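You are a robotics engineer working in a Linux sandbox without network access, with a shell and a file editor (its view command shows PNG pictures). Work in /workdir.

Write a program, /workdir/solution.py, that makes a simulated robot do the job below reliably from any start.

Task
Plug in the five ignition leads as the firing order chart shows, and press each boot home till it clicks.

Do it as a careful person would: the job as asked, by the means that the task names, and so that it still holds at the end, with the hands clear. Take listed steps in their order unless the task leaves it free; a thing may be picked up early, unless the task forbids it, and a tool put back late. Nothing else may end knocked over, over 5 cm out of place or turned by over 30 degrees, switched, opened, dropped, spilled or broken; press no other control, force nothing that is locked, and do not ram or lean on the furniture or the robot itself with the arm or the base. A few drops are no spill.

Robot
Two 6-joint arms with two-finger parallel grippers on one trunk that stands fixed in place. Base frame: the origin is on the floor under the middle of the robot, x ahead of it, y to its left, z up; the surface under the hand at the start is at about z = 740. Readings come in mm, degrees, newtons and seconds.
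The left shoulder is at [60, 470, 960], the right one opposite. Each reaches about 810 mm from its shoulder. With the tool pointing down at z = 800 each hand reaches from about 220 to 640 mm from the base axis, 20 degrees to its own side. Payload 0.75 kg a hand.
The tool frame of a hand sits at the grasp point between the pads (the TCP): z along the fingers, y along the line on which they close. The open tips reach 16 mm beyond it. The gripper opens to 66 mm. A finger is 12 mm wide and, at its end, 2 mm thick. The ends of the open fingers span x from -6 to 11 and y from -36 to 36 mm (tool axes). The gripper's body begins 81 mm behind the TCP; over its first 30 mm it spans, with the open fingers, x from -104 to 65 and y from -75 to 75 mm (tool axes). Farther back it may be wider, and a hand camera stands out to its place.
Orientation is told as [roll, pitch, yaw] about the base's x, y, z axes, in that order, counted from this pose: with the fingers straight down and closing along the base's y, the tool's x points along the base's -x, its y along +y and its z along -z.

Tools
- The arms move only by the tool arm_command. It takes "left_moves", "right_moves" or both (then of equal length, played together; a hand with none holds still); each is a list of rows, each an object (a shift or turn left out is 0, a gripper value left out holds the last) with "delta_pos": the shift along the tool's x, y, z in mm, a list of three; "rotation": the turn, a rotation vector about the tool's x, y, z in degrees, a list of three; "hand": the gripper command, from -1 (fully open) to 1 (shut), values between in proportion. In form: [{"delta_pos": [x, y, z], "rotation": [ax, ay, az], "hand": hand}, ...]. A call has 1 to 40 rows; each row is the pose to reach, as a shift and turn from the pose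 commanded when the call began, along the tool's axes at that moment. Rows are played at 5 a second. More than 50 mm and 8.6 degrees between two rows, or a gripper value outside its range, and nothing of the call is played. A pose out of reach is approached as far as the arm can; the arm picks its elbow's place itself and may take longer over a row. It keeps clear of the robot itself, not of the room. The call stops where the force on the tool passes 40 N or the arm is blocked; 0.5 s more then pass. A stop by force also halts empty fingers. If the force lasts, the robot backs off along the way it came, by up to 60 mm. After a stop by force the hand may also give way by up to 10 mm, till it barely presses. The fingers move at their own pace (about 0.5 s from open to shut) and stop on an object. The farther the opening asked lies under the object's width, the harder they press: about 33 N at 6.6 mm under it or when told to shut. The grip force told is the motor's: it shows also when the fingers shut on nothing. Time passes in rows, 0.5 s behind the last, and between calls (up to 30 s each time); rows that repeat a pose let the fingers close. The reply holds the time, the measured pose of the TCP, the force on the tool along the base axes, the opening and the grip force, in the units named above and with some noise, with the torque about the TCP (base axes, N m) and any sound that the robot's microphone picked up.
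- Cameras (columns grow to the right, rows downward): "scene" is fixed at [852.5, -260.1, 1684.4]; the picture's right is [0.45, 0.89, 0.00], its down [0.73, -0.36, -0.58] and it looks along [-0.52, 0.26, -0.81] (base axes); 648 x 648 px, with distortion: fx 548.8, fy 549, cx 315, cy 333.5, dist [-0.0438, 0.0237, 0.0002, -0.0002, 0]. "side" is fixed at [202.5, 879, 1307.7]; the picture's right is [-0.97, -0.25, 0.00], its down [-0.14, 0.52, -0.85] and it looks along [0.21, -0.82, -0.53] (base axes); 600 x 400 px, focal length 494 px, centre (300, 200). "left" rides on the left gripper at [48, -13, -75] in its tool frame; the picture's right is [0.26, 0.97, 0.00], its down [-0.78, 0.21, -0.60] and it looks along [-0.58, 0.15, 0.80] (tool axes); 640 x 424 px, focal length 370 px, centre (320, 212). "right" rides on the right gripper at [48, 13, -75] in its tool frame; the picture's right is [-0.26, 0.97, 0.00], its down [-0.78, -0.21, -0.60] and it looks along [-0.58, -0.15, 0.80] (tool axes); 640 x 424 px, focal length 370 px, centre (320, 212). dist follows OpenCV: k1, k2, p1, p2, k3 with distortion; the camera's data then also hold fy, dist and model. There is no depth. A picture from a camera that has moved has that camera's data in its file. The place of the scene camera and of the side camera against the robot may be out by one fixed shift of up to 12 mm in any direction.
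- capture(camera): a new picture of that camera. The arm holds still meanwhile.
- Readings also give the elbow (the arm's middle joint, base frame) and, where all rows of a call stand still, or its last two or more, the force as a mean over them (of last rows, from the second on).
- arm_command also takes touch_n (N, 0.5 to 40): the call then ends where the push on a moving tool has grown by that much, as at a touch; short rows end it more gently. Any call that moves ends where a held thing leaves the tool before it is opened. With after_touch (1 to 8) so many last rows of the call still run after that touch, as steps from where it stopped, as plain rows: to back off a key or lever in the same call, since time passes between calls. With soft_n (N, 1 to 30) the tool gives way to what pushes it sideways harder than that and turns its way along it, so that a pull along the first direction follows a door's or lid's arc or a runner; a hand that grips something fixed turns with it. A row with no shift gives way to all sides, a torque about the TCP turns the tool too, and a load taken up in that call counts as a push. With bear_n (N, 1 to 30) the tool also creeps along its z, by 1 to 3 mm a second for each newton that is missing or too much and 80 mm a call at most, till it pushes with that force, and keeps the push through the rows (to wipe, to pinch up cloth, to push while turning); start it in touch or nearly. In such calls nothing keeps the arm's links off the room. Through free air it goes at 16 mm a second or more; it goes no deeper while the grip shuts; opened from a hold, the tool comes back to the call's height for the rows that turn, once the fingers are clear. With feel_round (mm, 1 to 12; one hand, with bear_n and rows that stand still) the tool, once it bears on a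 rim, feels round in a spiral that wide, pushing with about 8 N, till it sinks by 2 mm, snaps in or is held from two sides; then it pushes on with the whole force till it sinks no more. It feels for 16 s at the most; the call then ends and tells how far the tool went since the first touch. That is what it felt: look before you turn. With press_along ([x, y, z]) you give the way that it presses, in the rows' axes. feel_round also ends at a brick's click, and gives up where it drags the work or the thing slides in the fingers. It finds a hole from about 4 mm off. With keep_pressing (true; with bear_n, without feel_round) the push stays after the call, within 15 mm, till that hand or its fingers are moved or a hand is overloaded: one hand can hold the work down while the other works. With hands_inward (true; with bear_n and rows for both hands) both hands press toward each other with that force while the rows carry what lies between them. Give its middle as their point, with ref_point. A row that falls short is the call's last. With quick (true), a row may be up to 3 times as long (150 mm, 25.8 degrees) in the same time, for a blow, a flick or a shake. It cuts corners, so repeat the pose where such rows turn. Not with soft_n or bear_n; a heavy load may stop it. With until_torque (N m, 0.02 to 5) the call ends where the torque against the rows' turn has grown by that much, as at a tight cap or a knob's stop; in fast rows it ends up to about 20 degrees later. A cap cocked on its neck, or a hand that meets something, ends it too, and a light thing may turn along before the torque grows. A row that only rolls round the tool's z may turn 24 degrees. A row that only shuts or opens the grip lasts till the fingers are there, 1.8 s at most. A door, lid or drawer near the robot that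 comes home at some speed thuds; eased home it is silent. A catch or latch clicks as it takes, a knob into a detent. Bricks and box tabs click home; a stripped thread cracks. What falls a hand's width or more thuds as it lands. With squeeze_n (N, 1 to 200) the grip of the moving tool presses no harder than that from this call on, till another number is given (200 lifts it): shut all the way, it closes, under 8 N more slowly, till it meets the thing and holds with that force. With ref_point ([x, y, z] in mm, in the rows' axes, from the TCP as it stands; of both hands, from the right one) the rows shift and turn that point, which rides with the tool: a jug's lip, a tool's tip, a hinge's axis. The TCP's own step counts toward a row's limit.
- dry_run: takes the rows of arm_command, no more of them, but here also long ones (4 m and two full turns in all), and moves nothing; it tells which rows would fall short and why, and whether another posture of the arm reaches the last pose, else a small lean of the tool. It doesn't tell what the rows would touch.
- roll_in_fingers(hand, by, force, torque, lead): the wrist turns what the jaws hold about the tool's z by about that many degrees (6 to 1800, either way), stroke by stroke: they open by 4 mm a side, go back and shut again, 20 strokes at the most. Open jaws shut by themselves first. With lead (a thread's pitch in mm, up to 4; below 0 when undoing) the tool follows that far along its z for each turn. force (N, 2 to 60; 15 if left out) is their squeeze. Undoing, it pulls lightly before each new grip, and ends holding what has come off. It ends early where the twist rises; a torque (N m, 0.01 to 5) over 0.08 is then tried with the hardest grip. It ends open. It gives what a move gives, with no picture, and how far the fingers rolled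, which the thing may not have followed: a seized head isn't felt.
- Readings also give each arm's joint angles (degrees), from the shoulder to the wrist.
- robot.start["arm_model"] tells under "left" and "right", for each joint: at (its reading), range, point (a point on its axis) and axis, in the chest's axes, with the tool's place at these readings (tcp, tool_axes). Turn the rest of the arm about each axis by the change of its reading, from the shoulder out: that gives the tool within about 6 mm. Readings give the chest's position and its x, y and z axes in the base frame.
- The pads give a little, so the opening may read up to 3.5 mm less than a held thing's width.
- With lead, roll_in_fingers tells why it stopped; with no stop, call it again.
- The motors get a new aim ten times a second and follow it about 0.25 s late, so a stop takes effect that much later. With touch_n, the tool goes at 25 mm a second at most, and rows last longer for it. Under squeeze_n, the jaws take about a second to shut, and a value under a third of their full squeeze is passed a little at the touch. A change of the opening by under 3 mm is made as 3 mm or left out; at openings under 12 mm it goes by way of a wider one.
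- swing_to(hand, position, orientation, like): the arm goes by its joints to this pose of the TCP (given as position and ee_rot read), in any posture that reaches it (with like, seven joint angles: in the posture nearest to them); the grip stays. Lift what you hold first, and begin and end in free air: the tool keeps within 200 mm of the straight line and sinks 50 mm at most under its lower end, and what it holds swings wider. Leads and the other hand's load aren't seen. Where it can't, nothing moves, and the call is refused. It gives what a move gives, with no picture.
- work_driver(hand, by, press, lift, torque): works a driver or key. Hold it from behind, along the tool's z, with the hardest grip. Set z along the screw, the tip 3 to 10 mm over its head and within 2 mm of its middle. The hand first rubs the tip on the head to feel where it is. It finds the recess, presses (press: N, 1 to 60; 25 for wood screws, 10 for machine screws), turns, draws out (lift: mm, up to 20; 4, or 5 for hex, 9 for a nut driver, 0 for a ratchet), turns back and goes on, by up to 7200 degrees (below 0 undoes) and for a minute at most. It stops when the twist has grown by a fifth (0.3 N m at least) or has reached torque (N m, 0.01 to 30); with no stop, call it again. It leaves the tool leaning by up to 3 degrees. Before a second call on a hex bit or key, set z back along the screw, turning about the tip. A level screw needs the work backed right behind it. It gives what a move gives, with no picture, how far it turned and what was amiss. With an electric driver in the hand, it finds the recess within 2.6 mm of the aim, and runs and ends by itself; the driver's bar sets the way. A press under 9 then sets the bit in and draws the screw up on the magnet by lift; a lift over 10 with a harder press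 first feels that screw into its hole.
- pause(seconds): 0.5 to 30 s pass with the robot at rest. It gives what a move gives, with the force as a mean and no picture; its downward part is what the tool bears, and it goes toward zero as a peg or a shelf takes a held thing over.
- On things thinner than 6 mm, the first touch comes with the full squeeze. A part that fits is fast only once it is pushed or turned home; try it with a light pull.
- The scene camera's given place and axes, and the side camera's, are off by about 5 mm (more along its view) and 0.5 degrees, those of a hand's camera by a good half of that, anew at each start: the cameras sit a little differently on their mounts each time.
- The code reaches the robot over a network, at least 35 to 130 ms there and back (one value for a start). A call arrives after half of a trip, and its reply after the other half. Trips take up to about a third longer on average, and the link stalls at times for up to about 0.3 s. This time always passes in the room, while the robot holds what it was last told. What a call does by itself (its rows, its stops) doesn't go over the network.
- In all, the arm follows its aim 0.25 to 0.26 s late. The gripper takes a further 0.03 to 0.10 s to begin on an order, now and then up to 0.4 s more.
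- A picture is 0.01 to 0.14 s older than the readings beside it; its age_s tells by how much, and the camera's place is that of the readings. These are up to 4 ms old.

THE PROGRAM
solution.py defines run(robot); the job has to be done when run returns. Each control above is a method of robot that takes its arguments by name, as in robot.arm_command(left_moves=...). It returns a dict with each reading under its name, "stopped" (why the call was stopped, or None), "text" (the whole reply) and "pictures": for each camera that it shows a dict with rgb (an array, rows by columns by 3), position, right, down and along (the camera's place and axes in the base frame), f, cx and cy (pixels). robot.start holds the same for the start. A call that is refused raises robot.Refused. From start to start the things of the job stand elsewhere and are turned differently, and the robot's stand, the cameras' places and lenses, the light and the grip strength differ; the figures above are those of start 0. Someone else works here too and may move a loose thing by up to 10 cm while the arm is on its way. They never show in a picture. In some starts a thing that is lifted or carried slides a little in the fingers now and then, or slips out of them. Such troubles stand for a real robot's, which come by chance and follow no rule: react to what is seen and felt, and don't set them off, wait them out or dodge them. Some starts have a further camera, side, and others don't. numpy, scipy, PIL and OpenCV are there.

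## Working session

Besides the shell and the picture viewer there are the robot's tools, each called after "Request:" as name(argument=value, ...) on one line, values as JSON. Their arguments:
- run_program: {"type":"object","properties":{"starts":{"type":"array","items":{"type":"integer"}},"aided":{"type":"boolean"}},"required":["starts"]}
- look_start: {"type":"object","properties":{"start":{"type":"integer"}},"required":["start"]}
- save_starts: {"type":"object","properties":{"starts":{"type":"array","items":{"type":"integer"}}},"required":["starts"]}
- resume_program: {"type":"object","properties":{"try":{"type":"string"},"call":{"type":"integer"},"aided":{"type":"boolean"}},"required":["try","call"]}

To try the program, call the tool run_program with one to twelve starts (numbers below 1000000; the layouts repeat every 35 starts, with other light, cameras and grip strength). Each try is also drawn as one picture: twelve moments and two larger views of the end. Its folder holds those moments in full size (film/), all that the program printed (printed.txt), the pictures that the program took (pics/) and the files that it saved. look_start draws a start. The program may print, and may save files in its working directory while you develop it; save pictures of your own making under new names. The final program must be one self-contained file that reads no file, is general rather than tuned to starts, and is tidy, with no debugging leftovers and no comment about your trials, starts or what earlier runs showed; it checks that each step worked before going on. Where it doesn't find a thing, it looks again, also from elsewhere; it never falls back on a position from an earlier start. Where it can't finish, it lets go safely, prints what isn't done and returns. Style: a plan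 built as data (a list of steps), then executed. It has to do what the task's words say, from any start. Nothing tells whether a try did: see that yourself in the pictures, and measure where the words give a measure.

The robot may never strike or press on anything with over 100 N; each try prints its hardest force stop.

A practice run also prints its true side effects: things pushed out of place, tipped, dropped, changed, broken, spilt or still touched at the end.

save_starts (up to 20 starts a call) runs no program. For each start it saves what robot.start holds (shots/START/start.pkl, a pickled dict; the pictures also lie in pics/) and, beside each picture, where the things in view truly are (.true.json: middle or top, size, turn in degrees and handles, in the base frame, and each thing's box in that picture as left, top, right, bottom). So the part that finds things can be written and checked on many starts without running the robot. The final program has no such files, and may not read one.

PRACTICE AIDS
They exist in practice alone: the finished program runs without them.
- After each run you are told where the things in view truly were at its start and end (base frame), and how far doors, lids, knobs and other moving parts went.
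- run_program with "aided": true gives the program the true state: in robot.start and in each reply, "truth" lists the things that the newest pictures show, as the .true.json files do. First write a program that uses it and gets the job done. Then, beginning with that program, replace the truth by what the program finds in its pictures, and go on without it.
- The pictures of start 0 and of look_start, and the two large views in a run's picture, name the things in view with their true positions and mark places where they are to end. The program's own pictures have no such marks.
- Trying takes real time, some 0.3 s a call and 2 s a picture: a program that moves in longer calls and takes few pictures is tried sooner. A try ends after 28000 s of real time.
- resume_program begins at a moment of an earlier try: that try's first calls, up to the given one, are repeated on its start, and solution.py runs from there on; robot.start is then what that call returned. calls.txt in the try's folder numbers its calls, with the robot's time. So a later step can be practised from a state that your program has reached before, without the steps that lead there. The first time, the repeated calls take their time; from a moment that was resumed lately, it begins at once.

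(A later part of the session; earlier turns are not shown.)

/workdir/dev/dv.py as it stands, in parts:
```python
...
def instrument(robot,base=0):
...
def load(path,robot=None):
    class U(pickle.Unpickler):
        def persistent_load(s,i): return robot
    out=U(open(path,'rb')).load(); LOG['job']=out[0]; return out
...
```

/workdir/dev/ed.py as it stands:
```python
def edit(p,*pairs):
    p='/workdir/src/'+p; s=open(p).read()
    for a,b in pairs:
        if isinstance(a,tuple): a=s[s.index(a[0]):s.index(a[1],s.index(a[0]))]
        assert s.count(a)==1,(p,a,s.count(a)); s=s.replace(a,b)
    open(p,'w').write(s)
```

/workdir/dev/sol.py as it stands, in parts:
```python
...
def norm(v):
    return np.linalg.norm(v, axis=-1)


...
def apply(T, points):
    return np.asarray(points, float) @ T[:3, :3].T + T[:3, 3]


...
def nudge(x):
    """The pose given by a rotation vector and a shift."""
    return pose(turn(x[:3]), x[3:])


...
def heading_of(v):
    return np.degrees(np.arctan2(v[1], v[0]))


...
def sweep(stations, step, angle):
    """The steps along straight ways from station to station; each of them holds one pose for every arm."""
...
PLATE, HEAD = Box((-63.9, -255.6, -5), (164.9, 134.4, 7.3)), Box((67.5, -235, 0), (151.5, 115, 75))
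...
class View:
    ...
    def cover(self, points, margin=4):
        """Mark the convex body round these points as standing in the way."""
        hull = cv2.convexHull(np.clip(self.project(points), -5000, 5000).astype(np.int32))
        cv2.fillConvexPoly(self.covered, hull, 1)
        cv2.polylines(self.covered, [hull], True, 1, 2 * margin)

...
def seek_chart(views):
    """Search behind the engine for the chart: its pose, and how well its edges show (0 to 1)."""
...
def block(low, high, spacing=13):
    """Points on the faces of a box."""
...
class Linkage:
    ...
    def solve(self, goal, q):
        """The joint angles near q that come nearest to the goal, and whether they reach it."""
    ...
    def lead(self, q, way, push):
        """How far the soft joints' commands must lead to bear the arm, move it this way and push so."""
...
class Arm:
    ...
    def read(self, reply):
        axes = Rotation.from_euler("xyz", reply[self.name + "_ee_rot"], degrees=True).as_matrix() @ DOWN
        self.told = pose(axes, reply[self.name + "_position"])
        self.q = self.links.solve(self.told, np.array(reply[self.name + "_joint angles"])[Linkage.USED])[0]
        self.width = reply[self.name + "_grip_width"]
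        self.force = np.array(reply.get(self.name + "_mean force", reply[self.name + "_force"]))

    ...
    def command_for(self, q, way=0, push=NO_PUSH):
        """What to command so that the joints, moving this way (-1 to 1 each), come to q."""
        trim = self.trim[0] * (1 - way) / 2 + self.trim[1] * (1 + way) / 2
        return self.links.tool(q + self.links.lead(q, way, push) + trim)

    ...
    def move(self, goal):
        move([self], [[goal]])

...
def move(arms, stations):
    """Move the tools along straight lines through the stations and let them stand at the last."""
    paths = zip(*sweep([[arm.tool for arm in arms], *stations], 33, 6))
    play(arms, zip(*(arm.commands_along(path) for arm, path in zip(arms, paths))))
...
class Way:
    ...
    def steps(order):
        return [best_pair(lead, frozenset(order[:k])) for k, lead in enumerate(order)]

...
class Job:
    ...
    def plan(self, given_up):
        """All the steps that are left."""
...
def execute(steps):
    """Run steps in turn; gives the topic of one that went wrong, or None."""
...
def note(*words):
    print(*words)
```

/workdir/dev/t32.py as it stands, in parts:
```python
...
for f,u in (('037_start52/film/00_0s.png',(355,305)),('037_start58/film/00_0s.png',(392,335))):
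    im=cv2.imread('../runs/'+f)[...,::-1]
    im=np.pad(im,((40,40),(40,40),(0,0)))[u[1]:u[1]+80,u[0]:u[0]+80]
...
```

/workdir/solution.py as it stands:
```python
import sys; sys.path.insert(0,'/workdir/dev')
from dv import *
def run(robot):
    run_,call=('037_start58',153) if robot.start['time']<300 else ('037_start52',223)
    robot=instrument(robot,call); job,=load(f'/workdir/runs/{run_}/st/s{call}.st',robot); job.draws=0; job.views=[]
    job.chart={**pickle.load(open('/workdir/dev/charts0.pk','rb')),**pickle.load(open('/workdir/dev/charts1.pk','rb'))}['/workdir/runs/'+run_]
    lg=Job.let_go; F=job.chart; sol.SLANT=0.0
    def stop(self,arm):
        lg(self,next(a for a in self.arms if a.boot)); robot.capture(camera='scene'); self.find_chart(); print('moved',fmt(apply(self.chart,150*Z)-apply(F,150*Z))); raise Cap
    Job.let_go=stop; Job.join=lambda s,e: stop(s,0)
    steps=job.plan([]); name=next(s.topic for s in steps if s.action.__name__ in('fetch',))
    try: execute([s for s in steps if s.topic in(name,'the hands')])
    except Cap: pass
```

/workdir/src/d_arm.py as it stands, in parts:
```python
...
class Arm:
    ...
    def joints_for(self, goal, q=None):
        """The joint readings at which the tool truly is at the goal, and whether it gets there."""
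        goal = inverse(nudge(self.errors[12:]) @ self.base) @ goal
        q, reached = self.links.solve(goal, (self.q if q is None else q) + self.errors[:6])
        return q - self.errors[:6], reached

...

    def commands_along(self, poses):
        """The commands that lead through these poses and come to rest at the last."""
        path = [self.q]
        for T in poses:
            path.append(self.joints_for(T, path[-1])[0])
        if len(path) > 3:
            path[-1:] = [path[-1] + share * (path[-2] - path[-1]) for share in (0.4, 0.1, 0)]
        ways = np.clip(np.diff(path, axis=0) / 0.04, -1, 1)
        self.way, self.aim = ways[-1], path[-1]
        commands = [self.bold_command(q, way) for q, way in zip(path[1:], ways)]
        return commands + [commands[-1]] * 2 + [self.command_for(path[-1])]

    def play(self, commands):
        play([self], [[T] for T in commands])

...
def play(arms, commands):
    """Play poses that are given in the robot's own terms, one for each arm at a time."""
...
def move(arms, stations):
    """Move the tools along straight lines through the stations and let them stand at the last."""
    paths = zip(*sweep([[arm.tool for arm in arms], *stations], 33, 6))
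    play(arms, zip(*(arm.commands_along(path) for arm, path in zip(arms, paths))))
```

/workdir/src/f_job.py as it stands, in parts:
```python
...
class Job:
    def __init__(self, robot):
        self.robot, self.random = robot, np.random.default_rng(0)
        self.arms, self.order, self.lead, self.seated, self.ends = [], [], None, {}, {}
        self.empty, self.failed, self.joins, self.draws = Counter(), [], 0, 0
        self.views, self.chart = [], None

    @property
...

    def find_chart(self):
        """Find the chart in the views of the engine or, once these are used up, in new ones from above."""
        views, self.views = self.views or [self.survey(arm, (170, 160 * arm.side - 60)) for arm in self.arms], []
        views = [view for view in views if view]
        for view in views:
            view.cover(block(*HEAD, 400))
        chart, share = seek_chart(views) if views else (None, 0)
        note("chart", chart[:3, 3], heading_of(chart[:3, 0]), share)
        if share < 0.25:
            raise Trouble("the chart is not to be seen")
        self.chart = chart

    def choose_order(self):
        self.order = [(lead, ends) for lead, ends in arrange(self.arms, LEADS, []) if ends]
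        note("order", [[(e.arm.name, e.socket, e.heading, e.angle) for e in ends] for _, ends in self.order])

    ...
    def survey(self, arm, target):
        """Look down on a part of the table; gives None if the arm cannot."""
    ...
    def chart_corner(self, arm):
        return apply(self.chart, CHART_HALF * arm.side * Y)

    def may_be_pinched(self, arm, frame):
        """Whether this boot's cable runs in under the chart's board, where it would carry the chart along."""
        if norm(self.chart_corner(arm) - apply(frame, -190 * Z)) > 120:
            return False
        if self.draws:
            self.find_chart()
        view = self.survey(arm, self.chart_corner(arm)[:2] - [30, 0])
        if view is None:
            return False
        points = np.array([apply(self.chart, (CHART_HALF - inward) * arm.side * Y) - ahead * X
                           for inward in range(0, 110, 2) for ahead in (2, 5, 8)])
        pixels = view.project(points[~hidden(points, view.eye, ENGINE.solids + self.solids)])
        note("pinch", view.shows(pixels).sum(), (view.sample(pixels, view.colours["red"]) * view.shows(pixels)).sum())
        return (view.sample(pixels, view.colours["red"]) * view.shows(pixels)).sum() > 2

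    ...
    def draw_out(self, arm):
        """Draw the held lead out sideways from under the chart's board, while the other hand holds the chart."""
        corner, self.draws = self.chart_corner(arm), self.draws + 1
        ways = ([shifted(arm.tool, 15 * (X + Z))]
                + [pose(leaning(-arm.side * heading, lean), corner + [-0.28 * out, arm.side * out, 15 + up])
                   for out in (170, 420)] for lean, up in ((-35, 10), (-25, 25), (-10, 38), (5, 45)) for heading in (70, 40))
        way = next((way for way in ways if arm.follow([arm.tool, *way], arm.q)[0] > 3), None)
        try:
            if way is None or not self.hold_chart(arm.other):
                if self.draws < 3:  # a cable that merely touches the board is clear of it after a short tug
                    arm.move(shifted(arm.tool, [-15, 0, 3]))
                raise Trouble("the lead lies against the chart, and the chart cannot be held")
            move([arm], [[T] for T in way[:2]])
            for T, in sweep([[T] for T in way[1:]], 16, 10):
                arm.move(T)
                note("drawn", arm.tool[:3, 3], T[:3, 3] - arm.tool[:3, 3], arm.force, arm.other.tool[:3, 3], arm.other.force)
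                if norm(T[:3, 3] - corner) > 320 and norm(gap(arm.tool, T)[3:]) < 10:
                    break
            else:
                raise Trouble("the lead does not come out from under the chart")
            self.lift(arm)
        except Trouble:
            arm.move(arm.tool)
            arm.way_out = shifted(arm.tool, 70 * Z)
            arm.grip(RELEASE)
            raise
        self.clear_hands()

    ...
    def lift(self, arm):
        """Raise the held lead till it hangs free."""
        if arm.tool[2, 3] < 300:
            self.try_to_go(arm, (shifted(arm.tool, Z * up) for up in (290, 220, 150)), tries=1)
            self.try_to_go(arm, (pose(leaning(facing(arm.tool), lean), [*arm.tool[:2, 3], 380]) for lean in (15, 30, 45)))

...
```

Request:
resume_program(try="037_start52", call=223)

```text
start 52: the program ran to its end; ended at 482 s after 46 calls; force stops 0; side effects: none; picture: runs/053_start52/film.png
truly, at the start (base frame, mm): red ignition lead middle [531.0, 514.0, 744.0]; red short boot middle [405.0, 499.0, 748.0], turned 108.0 degrees; red long boot middle [410.0, 446.0, 749.0], turned 108.0 degrees; red ignition lead middle [498.0, 339.0, 746.0]; red short boot middle [374.0, 363.0, 748.0], turned 91.0 degrees; red long boot middle [363.0, 311.0, 749.0], turned 90.0 degrees; red ignition lead middle [442.0, -242.0, 744.0]; red short boot middle [326.0, -193.0, 748.0], turned 79.0 degrees; red long boot middle [304.0, -242.0, 749.0], turned 78.0 degrees; red ignition lead middle [477.0, -457.0, 744.0]; red short boot middle [382.0, -374.0, 748.0], turned 60.0 degrees; red long boot middle [346.0, -413.0, 749.0], turned 60.0 degrees; black ignition lead middle [268.0, 86.0, 744.0]; black short boot middle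 [263.0, 243.0, 748.0], turned 2.0 degrees; black short boot middle [274.0, -71.0, 748.0], turned -178.0 degrees; firing order chart middle [668.0, 144.0, 874.0], turned -89.0 degrees
truly, at the end (base frame, mm): red ignition lead middle [533.0, 518.0, 744.0]; red short boot middle [405.0, 499.0, 748.0], turned 108.0 degrees; red long boot middle [414.0, 455.0, 749.0], turned 107.0 degrees; red ignition lead middle [485.0, 416.0, 745.0]; red short boot middle [339.0, 376.0, 749.0], turned 101.0 degrees; red long boot middle [452.0, 279.0, 749.0], turned 145.0 degrees; red ignition lead middle [476.0, 72.0, 953.0]; red short boot middle [424.0, 136.0, 843.0], turned 51.0 degrees; red long boot middle [508.0, 7.0, 811.0], turned 96.0 degrees; red ignition lead middle [469.0, 1.0, 949.0]; red short boot middle [424.0, 84.0, 843.0], turned 107.0 degrees; red long boot middle [508.0, -78.0, 811.0], turned 90.0 degrees; black ignition lead middle [268.0, 86.0, 744.0]; black short boot middle [263.0, 243.0, 748.0], turned 2.0 degrees; black short boot middle [274.0, -71.0, 748.0], turned -178.0 degrees; firing order chart middle [681.0, 156.0, 873.0], turned -96.0 degrees
```

Request:
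resume_program(try="037_start58", call=153)

```text
start 58: the program ran to its end; ended at 367 s after 46 calls; force stops 0; side effects: none; picture: runs/054_start58/film.png
truly, at the start (base frame, mm): red ignition lead middle [476.0, 381.0, 744.0]; red short boot middle [355.0, 344.0, 748.0], turned 119.0 degrees; red long boot middle [369.0, 293.0, 749.0], turned 118.0 degrees; red ignition lead middle [408.0, 282.0, 745.0]; red short boot middle [288.0, 266.0, 748.0], turned 103.0 degrees; red long boot middle [288.0, 213.0, 749.0], turned 102.0 degrees; red ignition lead middle [496.0, -314.0, 747.0]; red short boot middle [378.0, -271.0, 748.0], turned 80.0 degrees; red long boot middle [358.0, -319.0, 749.0], turned 83.0 degrees; red ignition lead middle [389.0, -480.0, 744.0]; red short boot middle [278.0, -419.0, 748.0], turned 73.0 degrees; red long boot middle [251.0, -466.0, 749.0], turned 72.0 degrees; black ignition lead middle [240.0, -135.0, 744.0]; black short boot middle [239.0, 22.0, 748.0], turned 0.0 degrees; black short boot middle [241.0, -292.0, 748.0], turned -180.0 degrees; firing order chart middle [667.0, -108.0, 873.0], turned -89.0 degrees
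truly, at the end (base frame, mm): red ignition lead middle [476.0, 381.0, 744.0]; red short boot middle [355.0, 344.0, 748.0], turned 119.0 degrees; red long boot middle [369.0, 293.0, 749.0], turned 118.0 degrees; red ignition lead middle [408.0, 282.0, 745.0]; red short boot middle [288.0, 266.0, 748.0], turned 103.0 degrees; red long boot middle [288.0, 213.0, 749.0], turned 102.0 degrees; red ignition lead middle [484.0, -428.0, 744.0]; red short boot middle [434.0, -315.0, 748.0], turned 44.0 degrees; red long boot middle [336.0, -376.0, 749.0], turned 58.0 degrees; red ignition lead middle [479.0, -29.0, 953.0]; red short boot middle [425.0, 36.0, 843.0], turned 37.0 degrees; red long boot middle [508.0, -93.0, 811.0], turned 82.0 degrees; black ignition lead middle [240.0, -135.0, 744.0]; black short boot middle [239.0, 22.0, 748.0], turned 0.0 degrees; black short boot middle [241.0, -292.0, 748.0], turned -180.0 degrees; firing order chart middle [692.0, -99.0, 873.0], turned -81.0 degrees
```

```bash
cd /workdir; grep -v "^route\|push" runs/053_start52/log.txt | cut -c1-200 | tail -18;  grep -v "^route\|push" runs/054_start58/log.txt | cut -c1-200 | tail -28
```

```text
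chart held 15 78 [ 0.37 -3.98 -1.53] [-1.57 0.08 5.17]
chart held 15 78 [ 0.28 -4.02 -1.74] [ 7.16 8.95 11.15]
chart held 15 78 [ 0.06 -4.97 -1.96] [-7.67 -3.84 13.97]
drawn [117.97 426.4 30.52] [-1.64 0.57 0.78] [-2. 0.9 -0.8] [ 327.44 -164.58 275.45] [-0.5 2.8 15.3]
drawn [115.23 436.87 31.71] [-3.02 4.81 -0.41] [ 3. -2. -1.3] [ 327.53 -164.67 275.45] [-1.3 2.6 15.5]
drawn [110.26 444.58 31.51] [-2.18 11.8 -0.21] [-6.7 -4.5 -0.7] [ 327.53 -164.77 275.45] [-1.3 2.8 15.3]
drawn [108.84 453.47 30.93] [-4.86 17.61 0.37] [-1.2 -4.8 0.7] [ 327.53 -164.77 275.45] [-0.7 1.1 15.2]
drawn [109.13 461.98 30.65] [-9.28 23.81 0.65] [ 7.1 -8.2 -1.8] [ 327.06 -164. 275.34] [-1. 2.3 14.9]
drawn [106.84 466.65 29.72] [-11.11 33.85 1.58] [ 6.4 -12.1 -3.2] [ 326.75 -163.57 275.45] [-0.1 2.2 15.4]
drawn [102.22 483.08 32.1 ] [-10.6 32.12 -0.8 ] [ -1.2 -11.3 0.6] [ 325.17 -161.36 275.85] [-0.6 2.7 14.7]
drawn [100.24 494.37 29.48] [-12.74 35.54 1.82] [ -1.8 -11.6 0.5] [ 323.49 -158.95 276.05] [-0.8 2.8 15.9]
drawn [ 97.86 510.14 29.99] [-14.48 34.48 1.31] [ 6.4 -10.6 -1.9] [ 320.44 -154.13 276.14] [-0.8 3.3 15.4]
drawn [ 98.22 513.35 28.92] [-18.96 45.97 2.38] [ 3.3 -14.8 -1.5] [ 320.22 -153.8 276.15] [-2. 4.1 15.6]
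drawn [ 75.72 575.54 32.05] [-0.57 -1.52 -0.75] [ 6. 0.9 -2. ] [ 318.98 -151.93 276.44] [-5.2 -0.6 15.4]
let go [-49.63 270.51 27.57]
v5@266 route ['left'] 1 0 85.15
v6@269 chart [185. 56. 6.3] -6.00 0.24
red lead 2: the chart is not to be seen
== the hands clear_hands call 153 t=274 cpu=0
== red lead 4 fetch call 153 t=274 cpu=0
v0@155 survey right 40 [(1.0, 1.0, [ -27.39, -331.22, 8.36])]
v1@157 pinch 143 11.18
v2@159 outer [([ -16.23, -281.61, 6.75], 0.27), ([ -19.49, -281.65, 8.38], 0.66)]
v3@161 refind [-1.51 0.06 -0. -0.02 2.59 -0.26] [1.0]
v4@164 refind [-0.4 -0.02 -0. -0.08 -0.02 -0.35] [0.98]
grasp Grasp(angle=np.int64(49), roll=0, bite=7.5, opening=34.0)
width 17.1
chart held 45 75 [-0.33 2.67 3.32] [ 9.13 -8.37 2.14]
chart held 45 75 [0.5 4.32 0.77] [ 1.53 -3.82 5.67]
chart held 45 75 [0.59 4.51 0.48] [ 4.08 -7.52 11.27]
chart held 45 75 [-1.01 6.04 0.25] [ 7.59 -10.09 16.36]
drawn [ 121.98 -516.13 30.74] [-0.06 1.45 0.56] [ 6.6 0.9 -2.3] [319.57 53.14 277.69] [ 5.1 -8.2 16.4]
drawn [ 117.4 -528.57 30.29] [ 0.39 -0.82 1.01] [ 3.7 1.2 -1.2] [319.66 53.24 277.69] [ 4.8 -8.3 17.3]
drawn [ 112.79 -539.4 29.71] [ 0.89 -4.7 1.59] [-0.6 1.1 -1.3] [319.66 53.34 277.69] [ 4.3 -7.3 16.3]
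drawn [ 110.6 -547.24 31.05] [ -1.04 -11.56 0.25] [-2.9 2.9 -0.3] [319.76 53.54 277.8 ] [ 3. -5.8 17.1]
drawn [ 110.69 -553.82 32.36] [ -5.24 -19.68 -1.06] [-3. 6.4 0.5] [320.16 53.75 277.68] [ 1.5 -5.8 17. ]
drawn [ 109.63 -558.14 31.41] [ -8.3 -30.07 -0.11] [ 2.6 8.6 -1.4] [320.06 53.75 277.78] [ 1.9 -5.2 16.1]
drawn [ 108.4 -563.69 30.51] [-11.19 -39.23 0.79] [-0.4 11.2 -0.2] [319.68 53.27 277.99] [ 1.3 -5.5 16.6]
drawn [ 103.1 -581.98 31.53] [-10.01 -35.65 -0.23] [-1.3 10.4 -1.2] [315.87 47. 278.51] [ 0.7 -4.9 17. ]
drawn [ 84.83 -633.11 29.29] [4.14 0.77 2.01] [-1.7 0. -1.5] [316.74 48.29 278.43] [ 1.5 -5.8 16.4]
drawn [ 82.92 -647.23 32.63] [ 1.93 0.19 -1.33] [-2.9 0.2 0.8] [316.75 48.31 278.31] [ 1.4 -5.5 16.5]
== red lead 4 <lambda> call 188 t=341 cpu=2
let go [ -48.14 -400.06 27.45]
v5@196 route ['left'] 1 0 114.41
v6@199 chart [ 196.7 -124.4 6.3] 9.24 0.27
moved [25.03 6.6 0. ]
```

```bash
cd /workdir/dev; python3 - <<'E'
from ed import edit
edit('f_job.py',
('        self.views, self.chart = [], None\n','        self.views, self.chart, self.freed = [], None, []\n'),
(('    def find_chart(self):','    def choose_order(self):'),'''    def find_chart(self):
        """Find the chart in the views of the engine, or else in new ones from above."""
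        for _ in range(2):
            views = self.views or [self.survey(arm, (170, 160 * arm.side - 60)) for arm in self.arms]
            views, self.views = [view for view in views if view], []
            for view in views:
                view.cover(block(*HEAD, 400))
            chart, share = seek_chart(views) if views else (None, 0)
            note("chart", chart[:3, 3], heading_of(chart[:3, 0]), share)
            if share > 0.2:
                self.chart = chart
                return
        print("the chart is not to be seen")

'''),
('''        if norm(self.chart_corner(arm) - apply(frame, -190 * Z)) > 120:
''','''        if self.chart is None or arm in self.freed or norm(self.chart_corner(arm) - apply(frame, -190 * Z)) > 120:
'''),
('''            self.lift(arm)
        except Trouble:
            arm.move(arm.tool)''','''            self.freed.append(arm)
            self.lift(arm)
        except Trouble:
            arm.move(arm.tool)'''))
E
sh build.sh; grep -c "can't take that pose\|out of reach, appr" ../runs/0[2-4]*/log.txt | grep -v ":0"; grep -B6 "out of reach, appr" ../runs/03[67]*/log.txt | cut -c1-230 | sed 's/^..\/runs\///; s/\/log.txt//' | head -90
```

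```text
../runs/026_start0/log.txt:1
../runs/030_start0/log.txt:1
../runs/034_start43/log.txt:7
../runs/035_start43/log.txt:2
../runs/035_start51/log.txt:8
../runs/035_start55/log.txt:2
../runs/036_start45/log.txt:2
../runs/037_start40/log.txt:2
../runs/037_start58/log.txt:8
../runs/037_start61/log.txt:1
../runs/037_start64/log.txt:1
../runs/038_start58/log.txt:1
036_start45-sides -130 [(0.05, -14, 62), (0.02, -24, 62), (-0.03, -14, 55)]
036_start45-sides -5 [(0.61, 82, 62), (0.38, 91, 62), (0.24, 82, 55)]
036_start45-sides -155 [(-0.03, 121, 55), (-0.17, 112, 55), (-0.27, 150, 55)]
036_start45-sides 20 []
036_start45-sides -180 [(0.44, 116, 55), (0.32, 106, 55), (0.21, 68, 55)]
036_start45-route ['right'] 35 96 241.09
036_start45:  [473 arm_command] {'right hand out of reach, approached as far as the arm can': "row 9 (row 9: the arm can't take that pose from this posture; short by 14.0 mm and 4.0 degrees)"}
--
036_start45-sides 155 []
036_start45-sides -80 []
036_start45-sides 130 []
036_start45-sides -55 []
036_start45-sides 105 []
036_start45-route ['right'] 4 65 155.85
036_start45:  [492 arm_command] {'right hand out of reach, approached as far as the arm can': "row 9 (row 9: the arm can't take that pose from this posture; short by 11.0 mm and 5.0 degrees)"}
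--
037_start40-v43@260 hang [(0.94, [-120.51, -136.81, 131.73], [ 0.14, -0.27, -0.95])]
037_start40-route ['right'] 1 39 93.27
037_start40-v44@262 hang [(0.98, [-118.79, -135.62, 131.75], [ 0.15, -0.21, -0.97])]
037_start40-sides -55 [(0.92, 42, 60), (0.9, 112, 60), (0.9, 102, 60)]
037_start40-hang offset [ 193.19 -0.36 -172.39]
037_start40-route ['right'] 3 64 147.22
037_start40:  [263 arm_command] {'right hand out of reach, approached as far as the arm can': "row 7 (row 7: the arm can't take that pose from this posture; short by 7.0 mm and 2.0 degrees)"}
--
037_start40-sides 20 []
037_start40-sides -130 [(0.61, 133, 60), (0.57, 124, 60), (0.31, 114, 60)]
037_start40-sides 45 []
037_start40-sides -155 [(0.85, 127, 60), (0.64, 137, 60), (0.64, 118, 60)]
037_start40-route ['left'] 1 0 78.48
037_start40-route ['right'] 35 39 201.27
037_start40:  [451 arm_command] {'right hand out of reach, approached as far as the arm can': "row 10 (row 10: the arm can't take that pose from this posture; short by 19.0 mm and 5.0 degrees)"}
--
037_start58-v104@935 hang [(1.0, [-119.72, -10.16, 142.45], [ 0.16, -0.26, -0.95])]
037_start58-route ['right'] 1 39 91.24
037_start58-v105@937 hang [(0.84, [-120.71, -11.63, 143.18], [ 0.17, -0.26, -0.95])]
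037_start58-sides -55 [(0.92, 43, 60), (0.9, 33, 60), (0.85, 102, 60)]
037_start58-hang offset [ 198.48 -1.65 -171.33]
037_start58-route ['right'] 2 63 148.90
037_start58:  [938 arm_command] {'right hand out of reach, approached as far as the arm can': "row 7 (row 7: the arm can't take that pose from this posture; short by 5.0 mm and 3.0 degrees)"}
--
037_start58-== red lead 1 approach call 1043 t=1602 cpu=85
037_start58-v125@1044 hold left [-2.15 0.18 -0. -0.09 0.37 0.85] 0.72 [83, 42, 44, 35, 40, 47] 16.4
037_start58-ways well 1 [(-67.0, 0, 0.85), (-71.0, 0, 0.85), (-75.0, 0, 0.85)] 51.15 7.35 -20.05
037_start58-v126@1045 hold right [0.49 0.19 0. 0.22 1.22 1.94] 0.72 [62, 29, 24, 25, 25, 30] 15.1
037_start58-ways tower 1 [(-8.5, 0, 0.82), (-0.5, 0, 0.75), (3.5, 0, 0.69)] 61.51 10.37 -21.49
037_start58-route ['left', 'right'] 36 157 217.41
037_start58:  [1046 arm_command] {'right hand out of reach, approached as far as the arm can': "row 4 (row 4: the arm can't take that pose from this posture; short by 4.0 mm and 2.0 degrees)"}
--
037_start58-== red lead 1 approach call 1046 t=1607 cpu=89
037_start58-v127@1047 hold left [ 0.18 0.05 -0. -0.06 -0.3 0.09] 0.71 [83, 46, 36, 42, 70, 82] 16.4
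037_start58-ways well 1 [(-67.0, 0, 0.86), (-71.0, 0, 0.86), (-75.0, 0, 0.86)] 50.97 7.09 -20.17
037_start58-v128@1048 hold right [ 0.47 -0.63 -0. -0.11 0.17 0.09] 0.76 [66, 39, 38, 36, 66, 35] 15.1
037_start58-ways tower 1 [(-8.5, 0, 0.82), (-0.5, 0, 0.72), (23.5, 0, 0.68)] 61.04 10.69 -21.62
037_start58-route ['left', 'right'] 3 124 194.45
037_start58:  [1049 arm_command] {'right hand out of reach, approached as far as the arm can': "row 3 (row 3: the arm can't take that pose from this posture; short by 5.0 mm and 2.0 degrees)"}
--
037_start58-== red lead 1 approach call 1049 t=1612 cpu=93
037_start58-v129@1050 hold left [ 1.09 -0.17 -0. -0.05 -0.82 0.12] 0.68 [81, 47, 26, 51, 28, 56] 16.4
037_start58-ways well 1 [(-75.0, 0, 0.89), (-71.0, 0, 0.89), (-79.0, 0, 0.89)] 49.88 6.54 -20.46
037_start58-v130@1051 hold right [ 0.05 -0.02 -0. -0. 0.08 0.09] 0.74 [63, 40, 41, 32, 29, 37] 15.1
037_start58-ways tower 1 [(-8.5, 0, 0.82), (-0.5, 0, 0.72), (23.5, 0, 0.67)] 60.99 10.78 -21.71
037_start58-route ['left', 'right'] 1 122 149.90
037_start58:  [1052 arm_command] {'right hand out of reach, approached as far as the arm can': "row 1 (row 1: the arm can't take that pose from this posture; short by 17.0 mm and 7.0 degrees)"}
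--
037_start58-== red lead 1 approach call 1052 t=1618 cpu=97
037_start58-v131@1053 hold left [ 0.3 -0.03 0. 0.01 0.05 -0.03] 0.62 [74, 31, 30, 42, 43, 36] 16.4
037_start58-ways well 1 [(-75.0, 0, 0.89), (-71.0, 0, 0.89), (-79.0, 0, 0.89)] 49.57 6.67 -20.48
037_start58-v132@1054 hold right [-0.08 0.12 -0. 0.02 0. 0.02] 0.68 [59, 34, 58, 37, 28, 31] 15.1
037_start58-ways tower 1 [(-8.5, 0, 0.82), (-0.5, 0, 0.72), (23.5, 0, 0.67)] 61.07 10.76 -21.73
037_start58-route ['left', 'right'] 1 122 142.20
037_start58:  [1055 arm_command] {'right hand out of reach, approached as far as the arm can': "row 1 (row 1: the arm can't take that pose from this posture; short by 9.0 mm and 7.0 degrees)"}
--
037_start58-== red lead 1 approach call 1055 t=1623 cpu=102
037_start58-v133@1056 hold left [-0.26 -0.18 -0. -0.05 0.18 -0.06] 0.67 [80, 78, 41, 46, 40, 38] 16.4
037_start58-ways well 1 [(-75.0, 0, 0.89), (-71.0, 0, 0.89), (-79.0, 0, 0.89)] 49.83 6.78 -20.39
037_start58-v134@1057 hold right [-0.03 0.08 -0. 0.03 -0.02 0.02] 0.68 [59, 29, 29, 32, 36, 33] 15.0
037_start58-ways tower 1 [(-8.5, 0, 0.82), (-0.5, 0, 0.72), (23.5, 0, 0.67)] 61.10 10.73 -21.74
037_start58-route ['left', 'right'] 1 122 138.62
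037_start58:  [1058 arm_command] {'right hand out of reach, approached as far as the arm can': "row 1 (row 1: the arm can't take that pose from this posture; short by 9.0 mm and 7.0 degrees)"}
--
037_start58-== red lead 1 approach call 1058 t=1628 cpu=106
037_start58-v135@1059 hold left [-4.03 0.36 -0. 0.17 1.42 0.12] 0.61 [70, 31, 32, 33, 36, 44] 16.4
037_start58-ways well 1 [(-91.0, 0, 0.8), (-105.0, 0, 0.8), (-83.0, 0, 0.8)] 53.86 7.19 -19.95
037_start58-v136@1060 hold right [ 0.1 0. -0. 0.03 -0.06 -0.01] 0.69 [60, 29, 31, 27, 34, 25] 15.0
037_start58-ways tower 1 [(-8.5, 0, 0.82), (-0.5, 0, 0.72), (23.5, 0, 0.68)] 61.00 10.69 -21.74
037_start58-route ['left', 'right'] 1 122 126.14
037_start58:  [1061 arm_command] {'right hand out of reach, approached as far as the arm can': "row 1 (row 1: the arm can't take that pose from this posture; short by 15.0 mm and 6.0 degrees)"}
--
037_start58-== red lead 1 approach call 1061 t=1633 cpu=109
037_start58-v137@1062 hold left [ 2.47 -0.2 -0. -0.1 -0.92 -0.1 ] 0.68 [79, 48, 55, 36, 35, 48] 16.4
```

```bash
cd /workdir/dev; cat > t39.py <<'E'
from dv import *
import glob
np.set_printoptions(precision=0,suppress=True,linewidth=200)
for d in sorted(glob.glob('/workdir/runs/03[4-7]*')):
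    if 'out of reach, appr' not in open(d+'/log.txt').read(): continue
    f=sorted(glob.glob(d+'/st/s*.st'),key=lambda s:int(s.split('/s')[-1][:-3]))[-1]; job,=load(f)
    R=rec.load(d)
    for n,(c,a,r) in enumerate(R):
        ks=[k for k in r if 'out of reach' in k] if isinstance(r,dict) else []
        for k in ks:
            h=job.arms[k.startswith('right')]
            prev=next(R[m][2] for m in range(n-1,-1,-1) if isinstance(R[m][2],dict) and 'left_position' in R[m][2])
            h.read(prev); q0=h.q; C=h.command_for(h.q); row=int(r[k].split()[1]); q=q0
            for m in a[h.name+'_moves'][:row]: q,ok=h.links.solve(C@nudge(m['rotation']+m['delta_pos']),q)
            h.read(r); h.other.read(r)
            print(d[-11:],n,h.name,row,len(a[h.name+'_moves']),'from',q0,'cmd',q,ok,'got',h.q,h.told[:3,3],np.array(r[h.name+'_elbow']),r[k][-30:])
print(job.arms[0].links.range.T,job.arms[1].links.range.T)
E
python3 t39.py
```

```text
034_start43 419 right 1 3 from [  82.   51.   86. -110.   66.  140.] cmd [  82.   51.   85. -109.   66.  140.] True got [  82.   51.   86. -110.   66.  140.] [314.  74. 861.] [  99. -201. 1100.] ort by 4.0 mm and 1.0 degrees)
034_start43 432 right 2 3 from [  82.   52.   86. -112.   69.  142.] cmd [  82.   51.   85. -112.   69.  142.] True got [  82.   52.   86. -112.   69.  142.] [314.  74. 870.] [  99. -200. 1097.] ort by 3.0 mm and 1.0 degrees)
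034_start43 469 right 1 4 from [ 65.  45.  83.  -9.  87. -35.] cmd [ 65.  47.  83.  -8.  84. -33.] True got [ 65.  47.  83.  -9.  85. -34.] [ 246. -140.  767.] [ 170. -235. 1122.] ort by 7.0 mm and 0.0 degrees)
034_start43 508 right 1 4 from [ 65.  45.  83.  -9.  88. -35.] cmd [ 65.  47.  83.  -8.  85. -33.] True got [ 65.  46.  83.  -9.  85. -33.] [ 249. -138.  773.] [ 169. -237. 1126.] ort by 6.0 mm and 0.0 degrees)
034_start43 804 right 1 4 from [ 65.  45.  83.  -9.  87. -34.] cmd [ 65.  47.  83.  -8.  84. -33.] True got [ 65.  47.  83.  -8.  85. -34.] [ 246. -141.  768.] [ 170. -235. 1123.] ort by 6.0 mm and 0.0 degrees)
034_start43 913 right 1 4 from [ 65.  45.  83.  -9.  87. -35.] cmd [ 65.  47.  83.  -8.  84. -33.] True got [ 65.  47.  83.  -9.  85. -34.] [ 246. -140.  768.] [ 169. -235. 1123.] ort by 7.0 mm and 0.0 degrees)
034_start43 1020 right 1 4 from [ 65.  44.  83.  -9.  87. -34.] cmd [ 65.  47.  83.  -8.  84. -33.] True got [ 65.  47.  83.  -8.  84. -34.] [ 245. -140.  766.] [ 169. -235. 1123.] ort by 4.0 mm and 0.0 degrees)
035_start43 229 right 1 4 from [ 65.  40.  89.  -8.  80. -32.] cmd [ 66.  43.  89.  -8.  76. -31.] True got [ 65.  42.  89.  -8.  77. -31.] [ 245. -140.  768.] [ 164. -247. 1141.] ort by 9.0 mm and 0.0 degrees)
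035_start43 264 right 1 4 from [ 64.  39.  91.  -7.  77. -33.] cmd [ 65.  42.  91.  -7.  73. -31.] True got [ 65.  41.  91.  -7.  74. -32.] [ 244. -141.  766.] [ 164. -251. 1147.] ort by 8.0 mm and 0.0 degrees)
035_start51 173 right 6 13 from [ 37.  -7. 123.  44.  56. -87.] cmd [ 77.  -6. 139. -32.   7.  38.] True got [ 75.  -7. 139. -10.   8.  13.] [ 164. -112.  911.] [  66. -449. 1265.] ort by 7.0 mm and 2.0 degrees)
035_start51 333 left 2 5 from [ 65.  38.  89. -13.  71. -31.] cmd [ 68.  39.  95. -21.  61. -21.] True got [ 67.  39.  94. -19.  62. -23.] [271. 118. 767.] [ 151.  254. 1157.] ort by 4.0 mm and 1.0 degrees)
035_start51 335 left 1 8 from [ 67.  39.  94. -20.  62. -22.] cmd [ 68.  34.  95. -19.  65. -23.] True got [ 67.  39.  95. -20.  62. -22.] [272. 118. 766.] [ 150.  254. 1157.] rt by 26.0 mm and 1.0 degrees)
035_start51 437 right 1 4 from [ 59.  37.  98.   2.  79. -21.] cmd [ 61.  40.  97.   2.  76. -20.] True got [ 60.  40.  98.   2.  77. -21.] [ 218. -183.  766.] [ 179. -264. 1152.] ort by 5.0 mm and 0.0 degrees)
035_start51 1603 right 1 4 from [ 59.  41.  97.   4.  77. -25.] cmd [ 59.  41.  97.   4.  77. -25.] True got [ 59.  41.  97.   4.  77. -25.] [ 218. -182.  760.] [ 186. -263. 1146.] ort by 3.0 mm and 0.0 degrees)
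035_start51 2091 left 2 5 from [ 66.  39.  88. -15.  73. -30.] cmd [ 69.  41.  91. -22.  67. -19.] True got [ 68.  41.  90. -20.  69. -23.] [271. 116. 772.] [ 150.  246. 1148.] ort by 8.0 mm and 2.0 degrees)
035_start51 2462 right 2 4 from [ 57.  38.  97.   4.  81. -25.] cmd [ 59.  41.  97.   4.  77. -24.] True got [ 59.  41.  97.   4.  78. -24.] [ 218. -185.  764.] [ 185. -264. 1149.] ort by 4.0 mm and 0.0 degrees)
035_start51 2721 right 1 4 from [ 59.  37.  98.   1.  79. -21.] cmd [ 61.  40.  98.   2.  75. -20.] True got [ 60.  39.  98.   2.  77. -21.] [ 217. -181.  768.] [ 177. -265. 1155.] rt by 11.0 mm and 0.0 degrees)
035_start55 250 right 1 4 from [ 59.  31. 106.  -1.  68. -28.] cmd [ 61.  35. 106.  -1.  65. -27.] True got [ 60.  34. 106.  -1.  65. -28.] [ 224. -189.  764.] [ 168. -281. 1175.] ort by 4.0 mm and 0.0 degrees)
035_start55 418 right 1 4 from [ 60.  31. 105.  -2.  69. -28.] cmd [ 61.  34. 106.  -1.  65. -27.] True got [ 60.  34. 105.  -1.  65. -28.] [ 226. -187.  765.] [ 169. -281. 1174.] ort by 6.0 mm and 0.0 degrees)
036_start45 473 right 9 25 from [  59.    1.  147.  140.   30. -163.] cmd [ 74. -33. 149. -52.   7.  52.] True got [ 67. -36. 149.  29.   9. -35.] [ 173. -172. 1019.] [   8. -589. 1237.] rt by 14.0 mm and 4.0 degrees)
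036_start45 492 right 9 17 from [  48.    4.  122.   55.   43. -102.] cmd [  75.   -2.  137. -116.   10.   97.] True got [ 72.  -4. 133. -40.   7.  20.] [202. -82. 932.] [  72. -432. 1263.] rt by 11.0 mm and 5.0 degrees)
037_start40 263 right 7 17 from [ 41.  10. 112.  55.  49. -99.] cmd [ 65.   0. 126. -52.   7.  41.] True got [ 63.  -1. 125. -19.   6.   6.] [271. -69. 958.] [  85. -420. 1261.] ort by 7.0 mm and 2.0 degrees)
037_start40 451 right 10 19 from [  49.    6.  140.  126.   34. -150.] cmd [ 79. -26. 145. -57.  19.  67.] True got [ 70. -30. 147. -25.  11.  28.] [ 186. -165.  994.] [  28. -561. 1250.] rt by 19.0 mm and 5.0 degrees)
037_start58 938 right 7 17 from [ 41.  12. 111.  49.  53. -96.] cmd [ 67.  -3. 131. -60.   7.  45.] True got [ 64.  -5. 131. -16.   7.  -1.] [250. -92. 950.] [  75. -439. 1264.] ort by 5.0 mm and 3.0 degrees)
037_start58 1046 right 4 21 from [  54.   25.  124.  135.   50. -142.] cmd [ 66.   2. 121.  65.   8. -64.] True got [ 65.   4. 123.  91.   9. -90.] [237. -25. 955.] [  95. -397. 1255.] ort by 4.0 mm and 2.0 degrees)
037_start58 1049 right 3 19 from [ 65.   4. 123.  91.   9. -90.] cmd [ 68.   1. 119.  -7.   7.  12.] True got [ 67.   0. 121.  21.   7. -18.] [242. -30. 983.] [  84. -414. 1260.] ort by 5.0 mm and 2.0 degrees)
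037_start58 1052 right 1 16 from [ 67.   0. 121.  21.   7. -18.] cmd [ 70.   0. 116. -43.  11.  50.] True got [ 67.   0. 120.   8.   7.  -5.] [244. -28. 985.] [  84. -413. 1260.] rt by 17.0 mm and 7.0 degrees)
037_start58 1055 right 1 16 from [ 67.   0. 120.   8.   7.  -5.] cmd [ 70.   1. 119. -61.  10.  68.] True got [ 67.   1. 120.  -0.   6.   4.] [245. -27. 986.] [  84. -413. 1259.] ort by 9.0 mm and 7.0 degrees)
037_start58 1058 right 1 18 from [ 67.   1. 120.  -0.   6.   4.] cmd [ 71.   2. 118. -69.  10.  76.] True got [ 68.   1. 120. -13.   6.  17.] [247. -27. 987.] [  84. -412. 1259.] ort by 9.0 mm and 7.0 degrees)
037_start58 1061 right 1 15 from [ 68.   1. 120. -13.   6.  17.] cmd [ 70.   3. 118. -76.  10.  84.] True got [ 68.   1. 120. -22.   6.  27.] [248. -26. 986.] [  84. -410. 1259.] rt by 15.0 mm and 6.0 degrees)
037_start58 1064 right 1 15 from [ 68.   1. 120. -22.   6.  27.] cmd [ 70.   3. 118. -78.  10.  86.] True got [ 68.   1. 120. -37.   6.  42.] [249. -24. 987.] [  84. -409. 1259.] rt by 14.0 mm and 6.0 degrees)
037_start61 74 left 5 24 from [  52.   29.  114.  128.   38. -137.] cmd [ 57.  15. 105.  11.  11.  -5.] True got [ 56.  18. 109.  63.   8. -59.] [343.   8. 921.] [ 143.  347. 1227.] rt by 12.0 mm and 5.0 degrees)
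037_start64 78 left 5 23 from [  51.   31.  112.  138.   42. -136.] cmd [53. 21. 96. 15. 11. -4.] True got [ 52.  23. 101.  75.   9. -65.] [393.  -6. 933.] [ 164.  336. 1214.] rt by 15.0 mm and 6.0 degrees)
[[-175. -104.    2. -175. -105. -175.]
 [ 175.   70.  178.  175.  126.  175.]] [[-175. -104.    2. -175. -105. -175.]
 [ 175.   70.  178.  175.  126.  175.]]
```

```bash
cd /workdir/dev; python3 - <<'E'
from ed import edit
edit('d_arm.py',
('''    def commands_along(self, poses):
        """The commands that lead through these poses and come to rest at the last."""
        path = [self.q]
        for T in poses:
            path.append(self.joints_for(T, path[-1])[0])
''','''    def commands_along(self, path):
        """The commands that lead through these joint angles and come to rest at the last."""
'''),
('''    paths = zip(*sweep([[arm.tool for arm in arms], *stations], 33, 6))
    play(arms, zip(*(arm.commands_along(path) for arm, path in zip(arms, paths))))
''','''    steps = [np.array([arm.q for arm in arms])]
    for poses in sweep([[arm.tool for arm in arms], *stations], 33, 6):
        qs = np.array([arm.joints_for(T, q)[0] for arm, T, q in zip(arms, poses, steps[-1])])
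        # A nearly straight wrist has to turn far for a small step, and takes more rows for that.
        steps.extend(np.linspace(steps[-1], qs, 2 + int(np.abs(qs - steps[-1]).max() / 10))[1:])
    play(arms, zip(*(arm.commands_along(list(path)) for arm, path in zip(arms, zip(*steps)))))
'''))
E
sh build.sh; grep -B12 "out of reach, appr" ../runs/037_start61/log.txt | cut -c1-150; grep -B12 "out of reach, appr" ../runs/037_start64/log.txt | grep == ; ls ../runs/037_start61/st | head -50 | tr '\n' ' '
cat > exp_res.py <<'E'
import sys; sys.path.insert(0,'/workdir/dev')
from dv import *
def run(robot):
    run_,call,count=open('/workdir/dev/exp.txt').read().split()
    robot=instrument(robot,int(call)); job,=load(f'/workdir/runs/{run_}/st/s{call}.st',robot)
    if not hasattr(job,'freed'): job.draws=0; job.views=[]; job.freed=[]; job.chart=getattr(job,'chart',None)
    execute(job.plan([])[:int(count)])
E
cp exp_res.py ../solution.py
```

```text
hang offset [ 93.21 56.73 -215.52]
route ['left'] 1 62 130.28
v18@65 refind [ 0.38 0.08 -0. -0.18 0.42 -0.56] [0.91]
v19@68 refind [-0.24 0.08 -0. 0.28 0.5 -0.4 ] [0.9]
v20@70 refind [-0.27 -0.27 -0. -0.12 0.55 -0.05] [0.75]
width 15.4
== red lead 3 approach call 71 t=143 cpu=24
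v21@72 hold right [-1.16 -0.44 0. -0.3 0.06 -0.87] 0.7 [92, 57, 46, 44, 29, 91] 16.3
ways well 3 [(67.0, 0, 0.68), (71.0, 0, 0.68), (75.0, 0, 0.68)] 50.15 7.31 -18.47
v22@73 hold left [-0.66 -1.2 0. -1.08 -1.74 -0.44] 0.66 [72, 15, 17, 73, 34, 71] 15.4
ways tower 3 [(15.0, 0, 0.89), (19.0, 0, 0.89), (23.0, 0, 0.89)] 55.66 7.09 -18.97
route ['right', 'left'] 2 123 200.75
  [74 arm_command] {'left hand out of reach, approached as far as the arm can': "row 5 (row 5: the arm can't take that pose from this posture; short b
== red lead 3 approach call 75 t=143 cpu=23
s113.st s132.st s150.st s160.st s180.st s183.st s199.st s2.st s22.st s223.st s232.st s257.st s260.st s279.st s308.st s317.st s340.st s343.st s365.st s373.st s375.st s392.st s401.st s42.st s428.st s431.st s449.st s475.st s51.st s71.st s74.st s79.st s98.st 
```

```bash
cd /workdir/dev; echo "037_start61 71 2" > exp.txt; python3 - <<'E'
from dv import *
job,=load('/workdir/runs/037_start61/st/s71.st'); print([(s.topic,s.action.__name__) for s in job.plan([])[:3]])
E
```

```text
[('the hands', 'clear_hands'), ('red lead 3', 'approach'), ('red lead 3', 'plug')]
```

Request:
resume_program(try="037_start61", call=71)

```text
start 61: the program ran to its end; ended at 155 s after 3 calls; force stops 0; side effects: spark lead a is still touched; spark lead b is still touched; picture: runs/055_start61/film.png
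truly, at the start (base frame, mm): red ignition lead middle [521.0, 402.0, 745.0]; red short boot middle [394.0, 411.0, 748.0], turned 99.0 degrees; red long boot middle [390.0, 360.0, 750.0], turned 81.0 degrees; red ignition lead middle [436.0, 331.0, 746.0]; red short boot middle [312.0, 321.0, 748.0], turned 108.0 degrees; red long boot middle [311.0, 268.0, 749.0], turned 106.0 degrees; red ignition lead middle [476.0, -236.0, 744.0]; red short boot middle [350.0, -223.0, 748.0], turned 96.0 degrees; red long boot middle [344.0, -276.0, 749.0], turned 95.0 degrees; red ignition lead middle [448.0, -351.0, 744.0]; red short boot middle [321.0, -347.0, 748.0], turned 99.0 degrees; red long boot middle [318.0, -400.0, 749.0], turned 99.0 degrees; black ignition lead middle [325.0, 37.0, 744.0]; black short boot middle [294.0, 191.0, 748.0], turned 11.0 degrees; black short boot middle [355.0, -117.0, 748.0], turned -169.0 degrees
truly, at the end (base frame, mm): red ignition lead middle [521.0, 402.0, 745.0]; red short boot middle [394.0, 411.0, 748.0], turned 99.0 degrees; red long boot middle [390.0, 360.0, 750.0], turned 81.0 degrees; red ignition lead middle [436.0, 331.0, 746.0]; red short boot middle [312.0, 321.0, 748.0], turned 108.0 degrees; red long boot middle [311.0, 268.0, 749.0], turned 106.0 degrees; red ignition lead middle [476.0, -236.0, 744.0]; red short boot middle [350.0, -223.0, 748.0], turned 96.0 degrees; red long boot middle [344.0, -275.0, 749.0], turned 96.0 degrees; red ignition lead middle [491.0, 5.0, 1016.0]; red short boot middle [438.0, 77.0, 898.0], turned 103.0 degrees; red long boot middle [546.0, -78.0, 890.0], turned 97.0 degrees; black ignition lead middle [325.0, 37.0, 744.0]; black short boot middle [294.0, 191.0, 748.0],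 turned 11.0 degrees; black short boot middle [355.0, -117.0, 748.0], turned -169.0 degrees; firing order chart middle [727.0, 95.0, 873.0], turned -81.0 degrees
```

```bash
cd /workdir; cat runs/055_start61/log.txt | cut -c1-220; tail -4 runs/055_start61/calls.txt
```

```text
== the hands clear_hands call 71 t=143 cpu=0
== red lead 3 approach call 71 t=143 cpu=0
v0@72 hold right [-1.16 -0.44 0. -0.29 0.03 -0.87] 0.7 [92, 51, 46, 45, 29, 31] 16.3
ways well 3 [(67.0, 0, 0.68), (71.0, 0, 0.68), (75.0, 0, 0.68)] 50.15 7.28 -18.46
v1@73 hold left [-0.71 -1.24 0. -1.1 -1.72 -0.45] 0.67 [72, 15, 73, 16, 69, 35] 15.4
ways tower 3 [(15.0, 0, 0.89), (19.0, 0, 0.89), (11.0, 0, 0.89)] 55.71 7.10 -18.96
route ['right', 'left'] 2 123 200.75
71 142.7 s arm_command
72 142.8 s capture
73 143.8 s capture
74 154.6 s arm_command
```

```bash
cd /workdir/dev; echo "037_start58 1052 2" > exp.txt; ls ../runs/037_start58/st | grep s105
```

```text
s1052.st
s1055.st
s1058.st
```

Request:
resume_program(try="037_start58", call=1052)

```text
start 58: the program ran to its end; ended at 1616 s after 0 calls; force stops 7, the hardest at 47 N; side effects: spark lead a is still touched; spark lead b is still touched; picture: runs/056_start58/film.png
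truly, at the start (base frame, mm): red ignition lead middle [476.0, 381.0, 744.0]; red short boot middle [355.0, 344.0, 748.0], turned 119.0 degrees; red long boot middle [369.0, 293.0, 749.0], turned 118.0 degrees; red ignition lead middle [408.0, 282.0, 745.0]; red short boot middle [288.0, 266.0, 748.0], turned 103.0 degrees; red long boot middle [288.0, 213.0, 749.0], turned 102.0 degrees; red ignition lead middle [496.0, -314.0, 747.0]; red short boot middle [378.0, -271.0, 748.0], turned 80.0 degrees; red long boot middle [358.0, -319.0, 749.0], turned 83.0 degrees; red ignition lead middle [389.0, -480.0, 744.0]; red short boot middle [278.0, -419.0, 748.0], turned 73.0 degrees; red long boot middle [251.0, -466.0, 749.0], turned 72.0 degrees; black ignition lead middle [240.0, -135.0, 744.0]; black short boot middle [239.0, 22.0, 748.0], turned 0.0 degrees; black short boot middle [241.0, -292.0, 748.0], turned -180.0 degrees; firing order chart middle [667.0, -108.0, 873.0], turned -89.0 degrees
truly, at the end (base frame, mm): red ignition lead middle [283.0, -26.0, 1118.0]; red short boot middle [244.0, -21.0, 976.0], turned -105.0 degrees; red long boot middle [287.0, 84.0, 1058.0], turned -40.0 degrees; red ignition lead middle [444.0, -15.0, 940.0]; red short boot middle [372.0, -16.0, 843.0], turned -178.0 degrees; red long boot middle [508.0, -7.0, 811.0], turned -68.0 degrees; red ignition lead middle [387.0, -106.0, 830.0]; red short boot middle [352.0, -31.0, 772.0], turned -22.0 degrees; red long boot middle [316.0, -208.0, 761.0], turned 0.0 degrees; red ignition lead middle [475.0, -30.0, 953.0]; red short boot middle [424.0, 36.0, 843.0], turned 38.0 degrees; red long boot middle [508.0, -92.0, 811.0], turned 86.0 degrees; black ignition lead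 middle [430.0, -59.0, 905.0]; black short boot middle [398.0, 10.0, 848.0], turned -20.0 degrees; black short boot middle [458.0, -121.0, 805.0], turned 119.0 degrees
```

```bash
cd /workdir; cat runs/056_start58/log.txt | cut -c1-220; tail -4 runs/056_start58/calls.txt
```

```text
== the hands clear_hands call 1052 t=1616 cpu=1
== red lead 3 press_home call 1052 t=1616 cpu=1
1049 1610.1 s arm_command
1050 1610.2 s capture
1051 1610.6 s capture
1052 1615.5 s arm_command
```

```bash
cd /workdir/dev; python3 - <<'E'
s=open('exp_res.py').read()
s=s.replace("execute(job.plan([])[:int(count)])","execute([s for s in job.plan([]) if job.lead and s.topic==job.lead.name][:int(count)])")
open('exp_res.py','w').write(s)
E
echo "037_start58 1052 1" > exp.txt; cp exp_res.py ../solution.py
```

```text
(no output)
```

Request:
resume_program(try="037_start58", call=1052)

```text
start 58: the program ran to its end; ended at 1629 s after 5 calls; force stops 0; side effects: spark lead a is still touched; spark lead b is still touched; picture: runs/057_start58/film.png
truly, at the start (base frame, mm): red ignition lead middle [476.0, 381.0, 744.0]; red short boot middle [355.0, 344.0, 748.0], turned 119.0 degrees; red long boot middle [369.0, 293.0, 749.0], turned 118.0 degrees; red ignition lead middle [408.0, 282.0, 745.0]; red short boot middle [288.0, 266.0, 748.0], turned 103.0 degrees; red long boot middle [288.0, 213.0, 749.0], turned 102.0 degrees; red ignition lead middle [496.0, -314.0, 747.0]; red short boot middle [378.0, -271.0, 748.0], turned 80.0 degrees; red long boot middle [358.0, -319.0, 749.0], turned 83.0 degrees; red ignition lead middle [389.0, -480.0, 744.0]; red short boot middle [278.0, -419.0, 748.0], turned 73.0 degrees; red long boot middle [251.0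, -466.0, 749.0], turned 72.0 degrees; black ignition lead middle [240.0, -135.0, 744.0]; black short boot middle [239.0, 22.0, 748.0], turned 0.0 degrees; black short boot middle [241.0, -292.0, 748.0], turned -180.0 degrees; firing order chart middle [667.0, -108.0, 873.0], turned -89.0 degrees
truly, at the end (base frame, mm): red ignition lead middle [399.0, 85.0, 1001.0]; red short boot middle [334.0, 32.0, 894.0], turned -161.0 degrees; red long boot middle [498.0, 116.0, 886.0], turned -52.0 degrees; red ignition lead middle [444.0, -15.0, 940.0]; red short boot middle [372.0, -16.0, 843.0], turned -178.0 degrees; red long boot middle [508.0, -7.0, 811.0], turned -68.0 degrees; red ignition lead middle [387.0, -106.0, 830.0]; red short boot middle [352.0, -31.0, 772.0], turned -22.0 degrees; red long boot middle [316.0, -208.0, 761.0], turned 0.0 degrees; red ignition lead middle [475.0, -30.0, 953.0]; red short boot middle [424.0, 36.0, 843.0], turned 38.0 degrees; red long boot middle [508.0, -92.0, 811.0], turned 86.0 degrees; black ignition lead middle [430.0, -59.0, 905.0]; black short boot middle [398.0, 10.0, 848.0], turned -20.0 degrees; black short boot middle [458.0, -121.0, 805.0], turned 119.0 degrees; firing order chart middle [647.0, -268.0, 924.0], turned 164.0 degrees
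```

```bash
cd /workdir; cat runs/057_start58/log.txt | cut -c1-220; tail -4 runs/057_start58/calls.txt
```

```text
== red lead 1 approach call 1052 t=1616 cpu=0
v0@1053 hold left [-1.76 -0.07 0. 0.01 0.14 0.57] 0.59 [70, 31, 30, 46, 40, 33] 16.4
ways well 1 [(-75.0, 0, 0.89), (-71.0, 0, 0.89), (-79.0, 0, 0.89)] 51.64 6.22 -20.76
v1@1054 hold right [-3.61 -0.21 0. -0.46 2.38 1.69] 0.44 [39, 25, 20, 25, 36, 20] 15.1
ways tower 1 [(-8.5, 0, 0.76), (23.5, 0, 0.63), (-0.5, 0, 0.62)] 64.60 11.87 -23.15
route ['left', 'right'] 1 122 145.39
1054 1616.7 s capture
1055 1627.1 s arm_command
1056 1628.0 s swing_to
1057 1628.8 s swing_to
```

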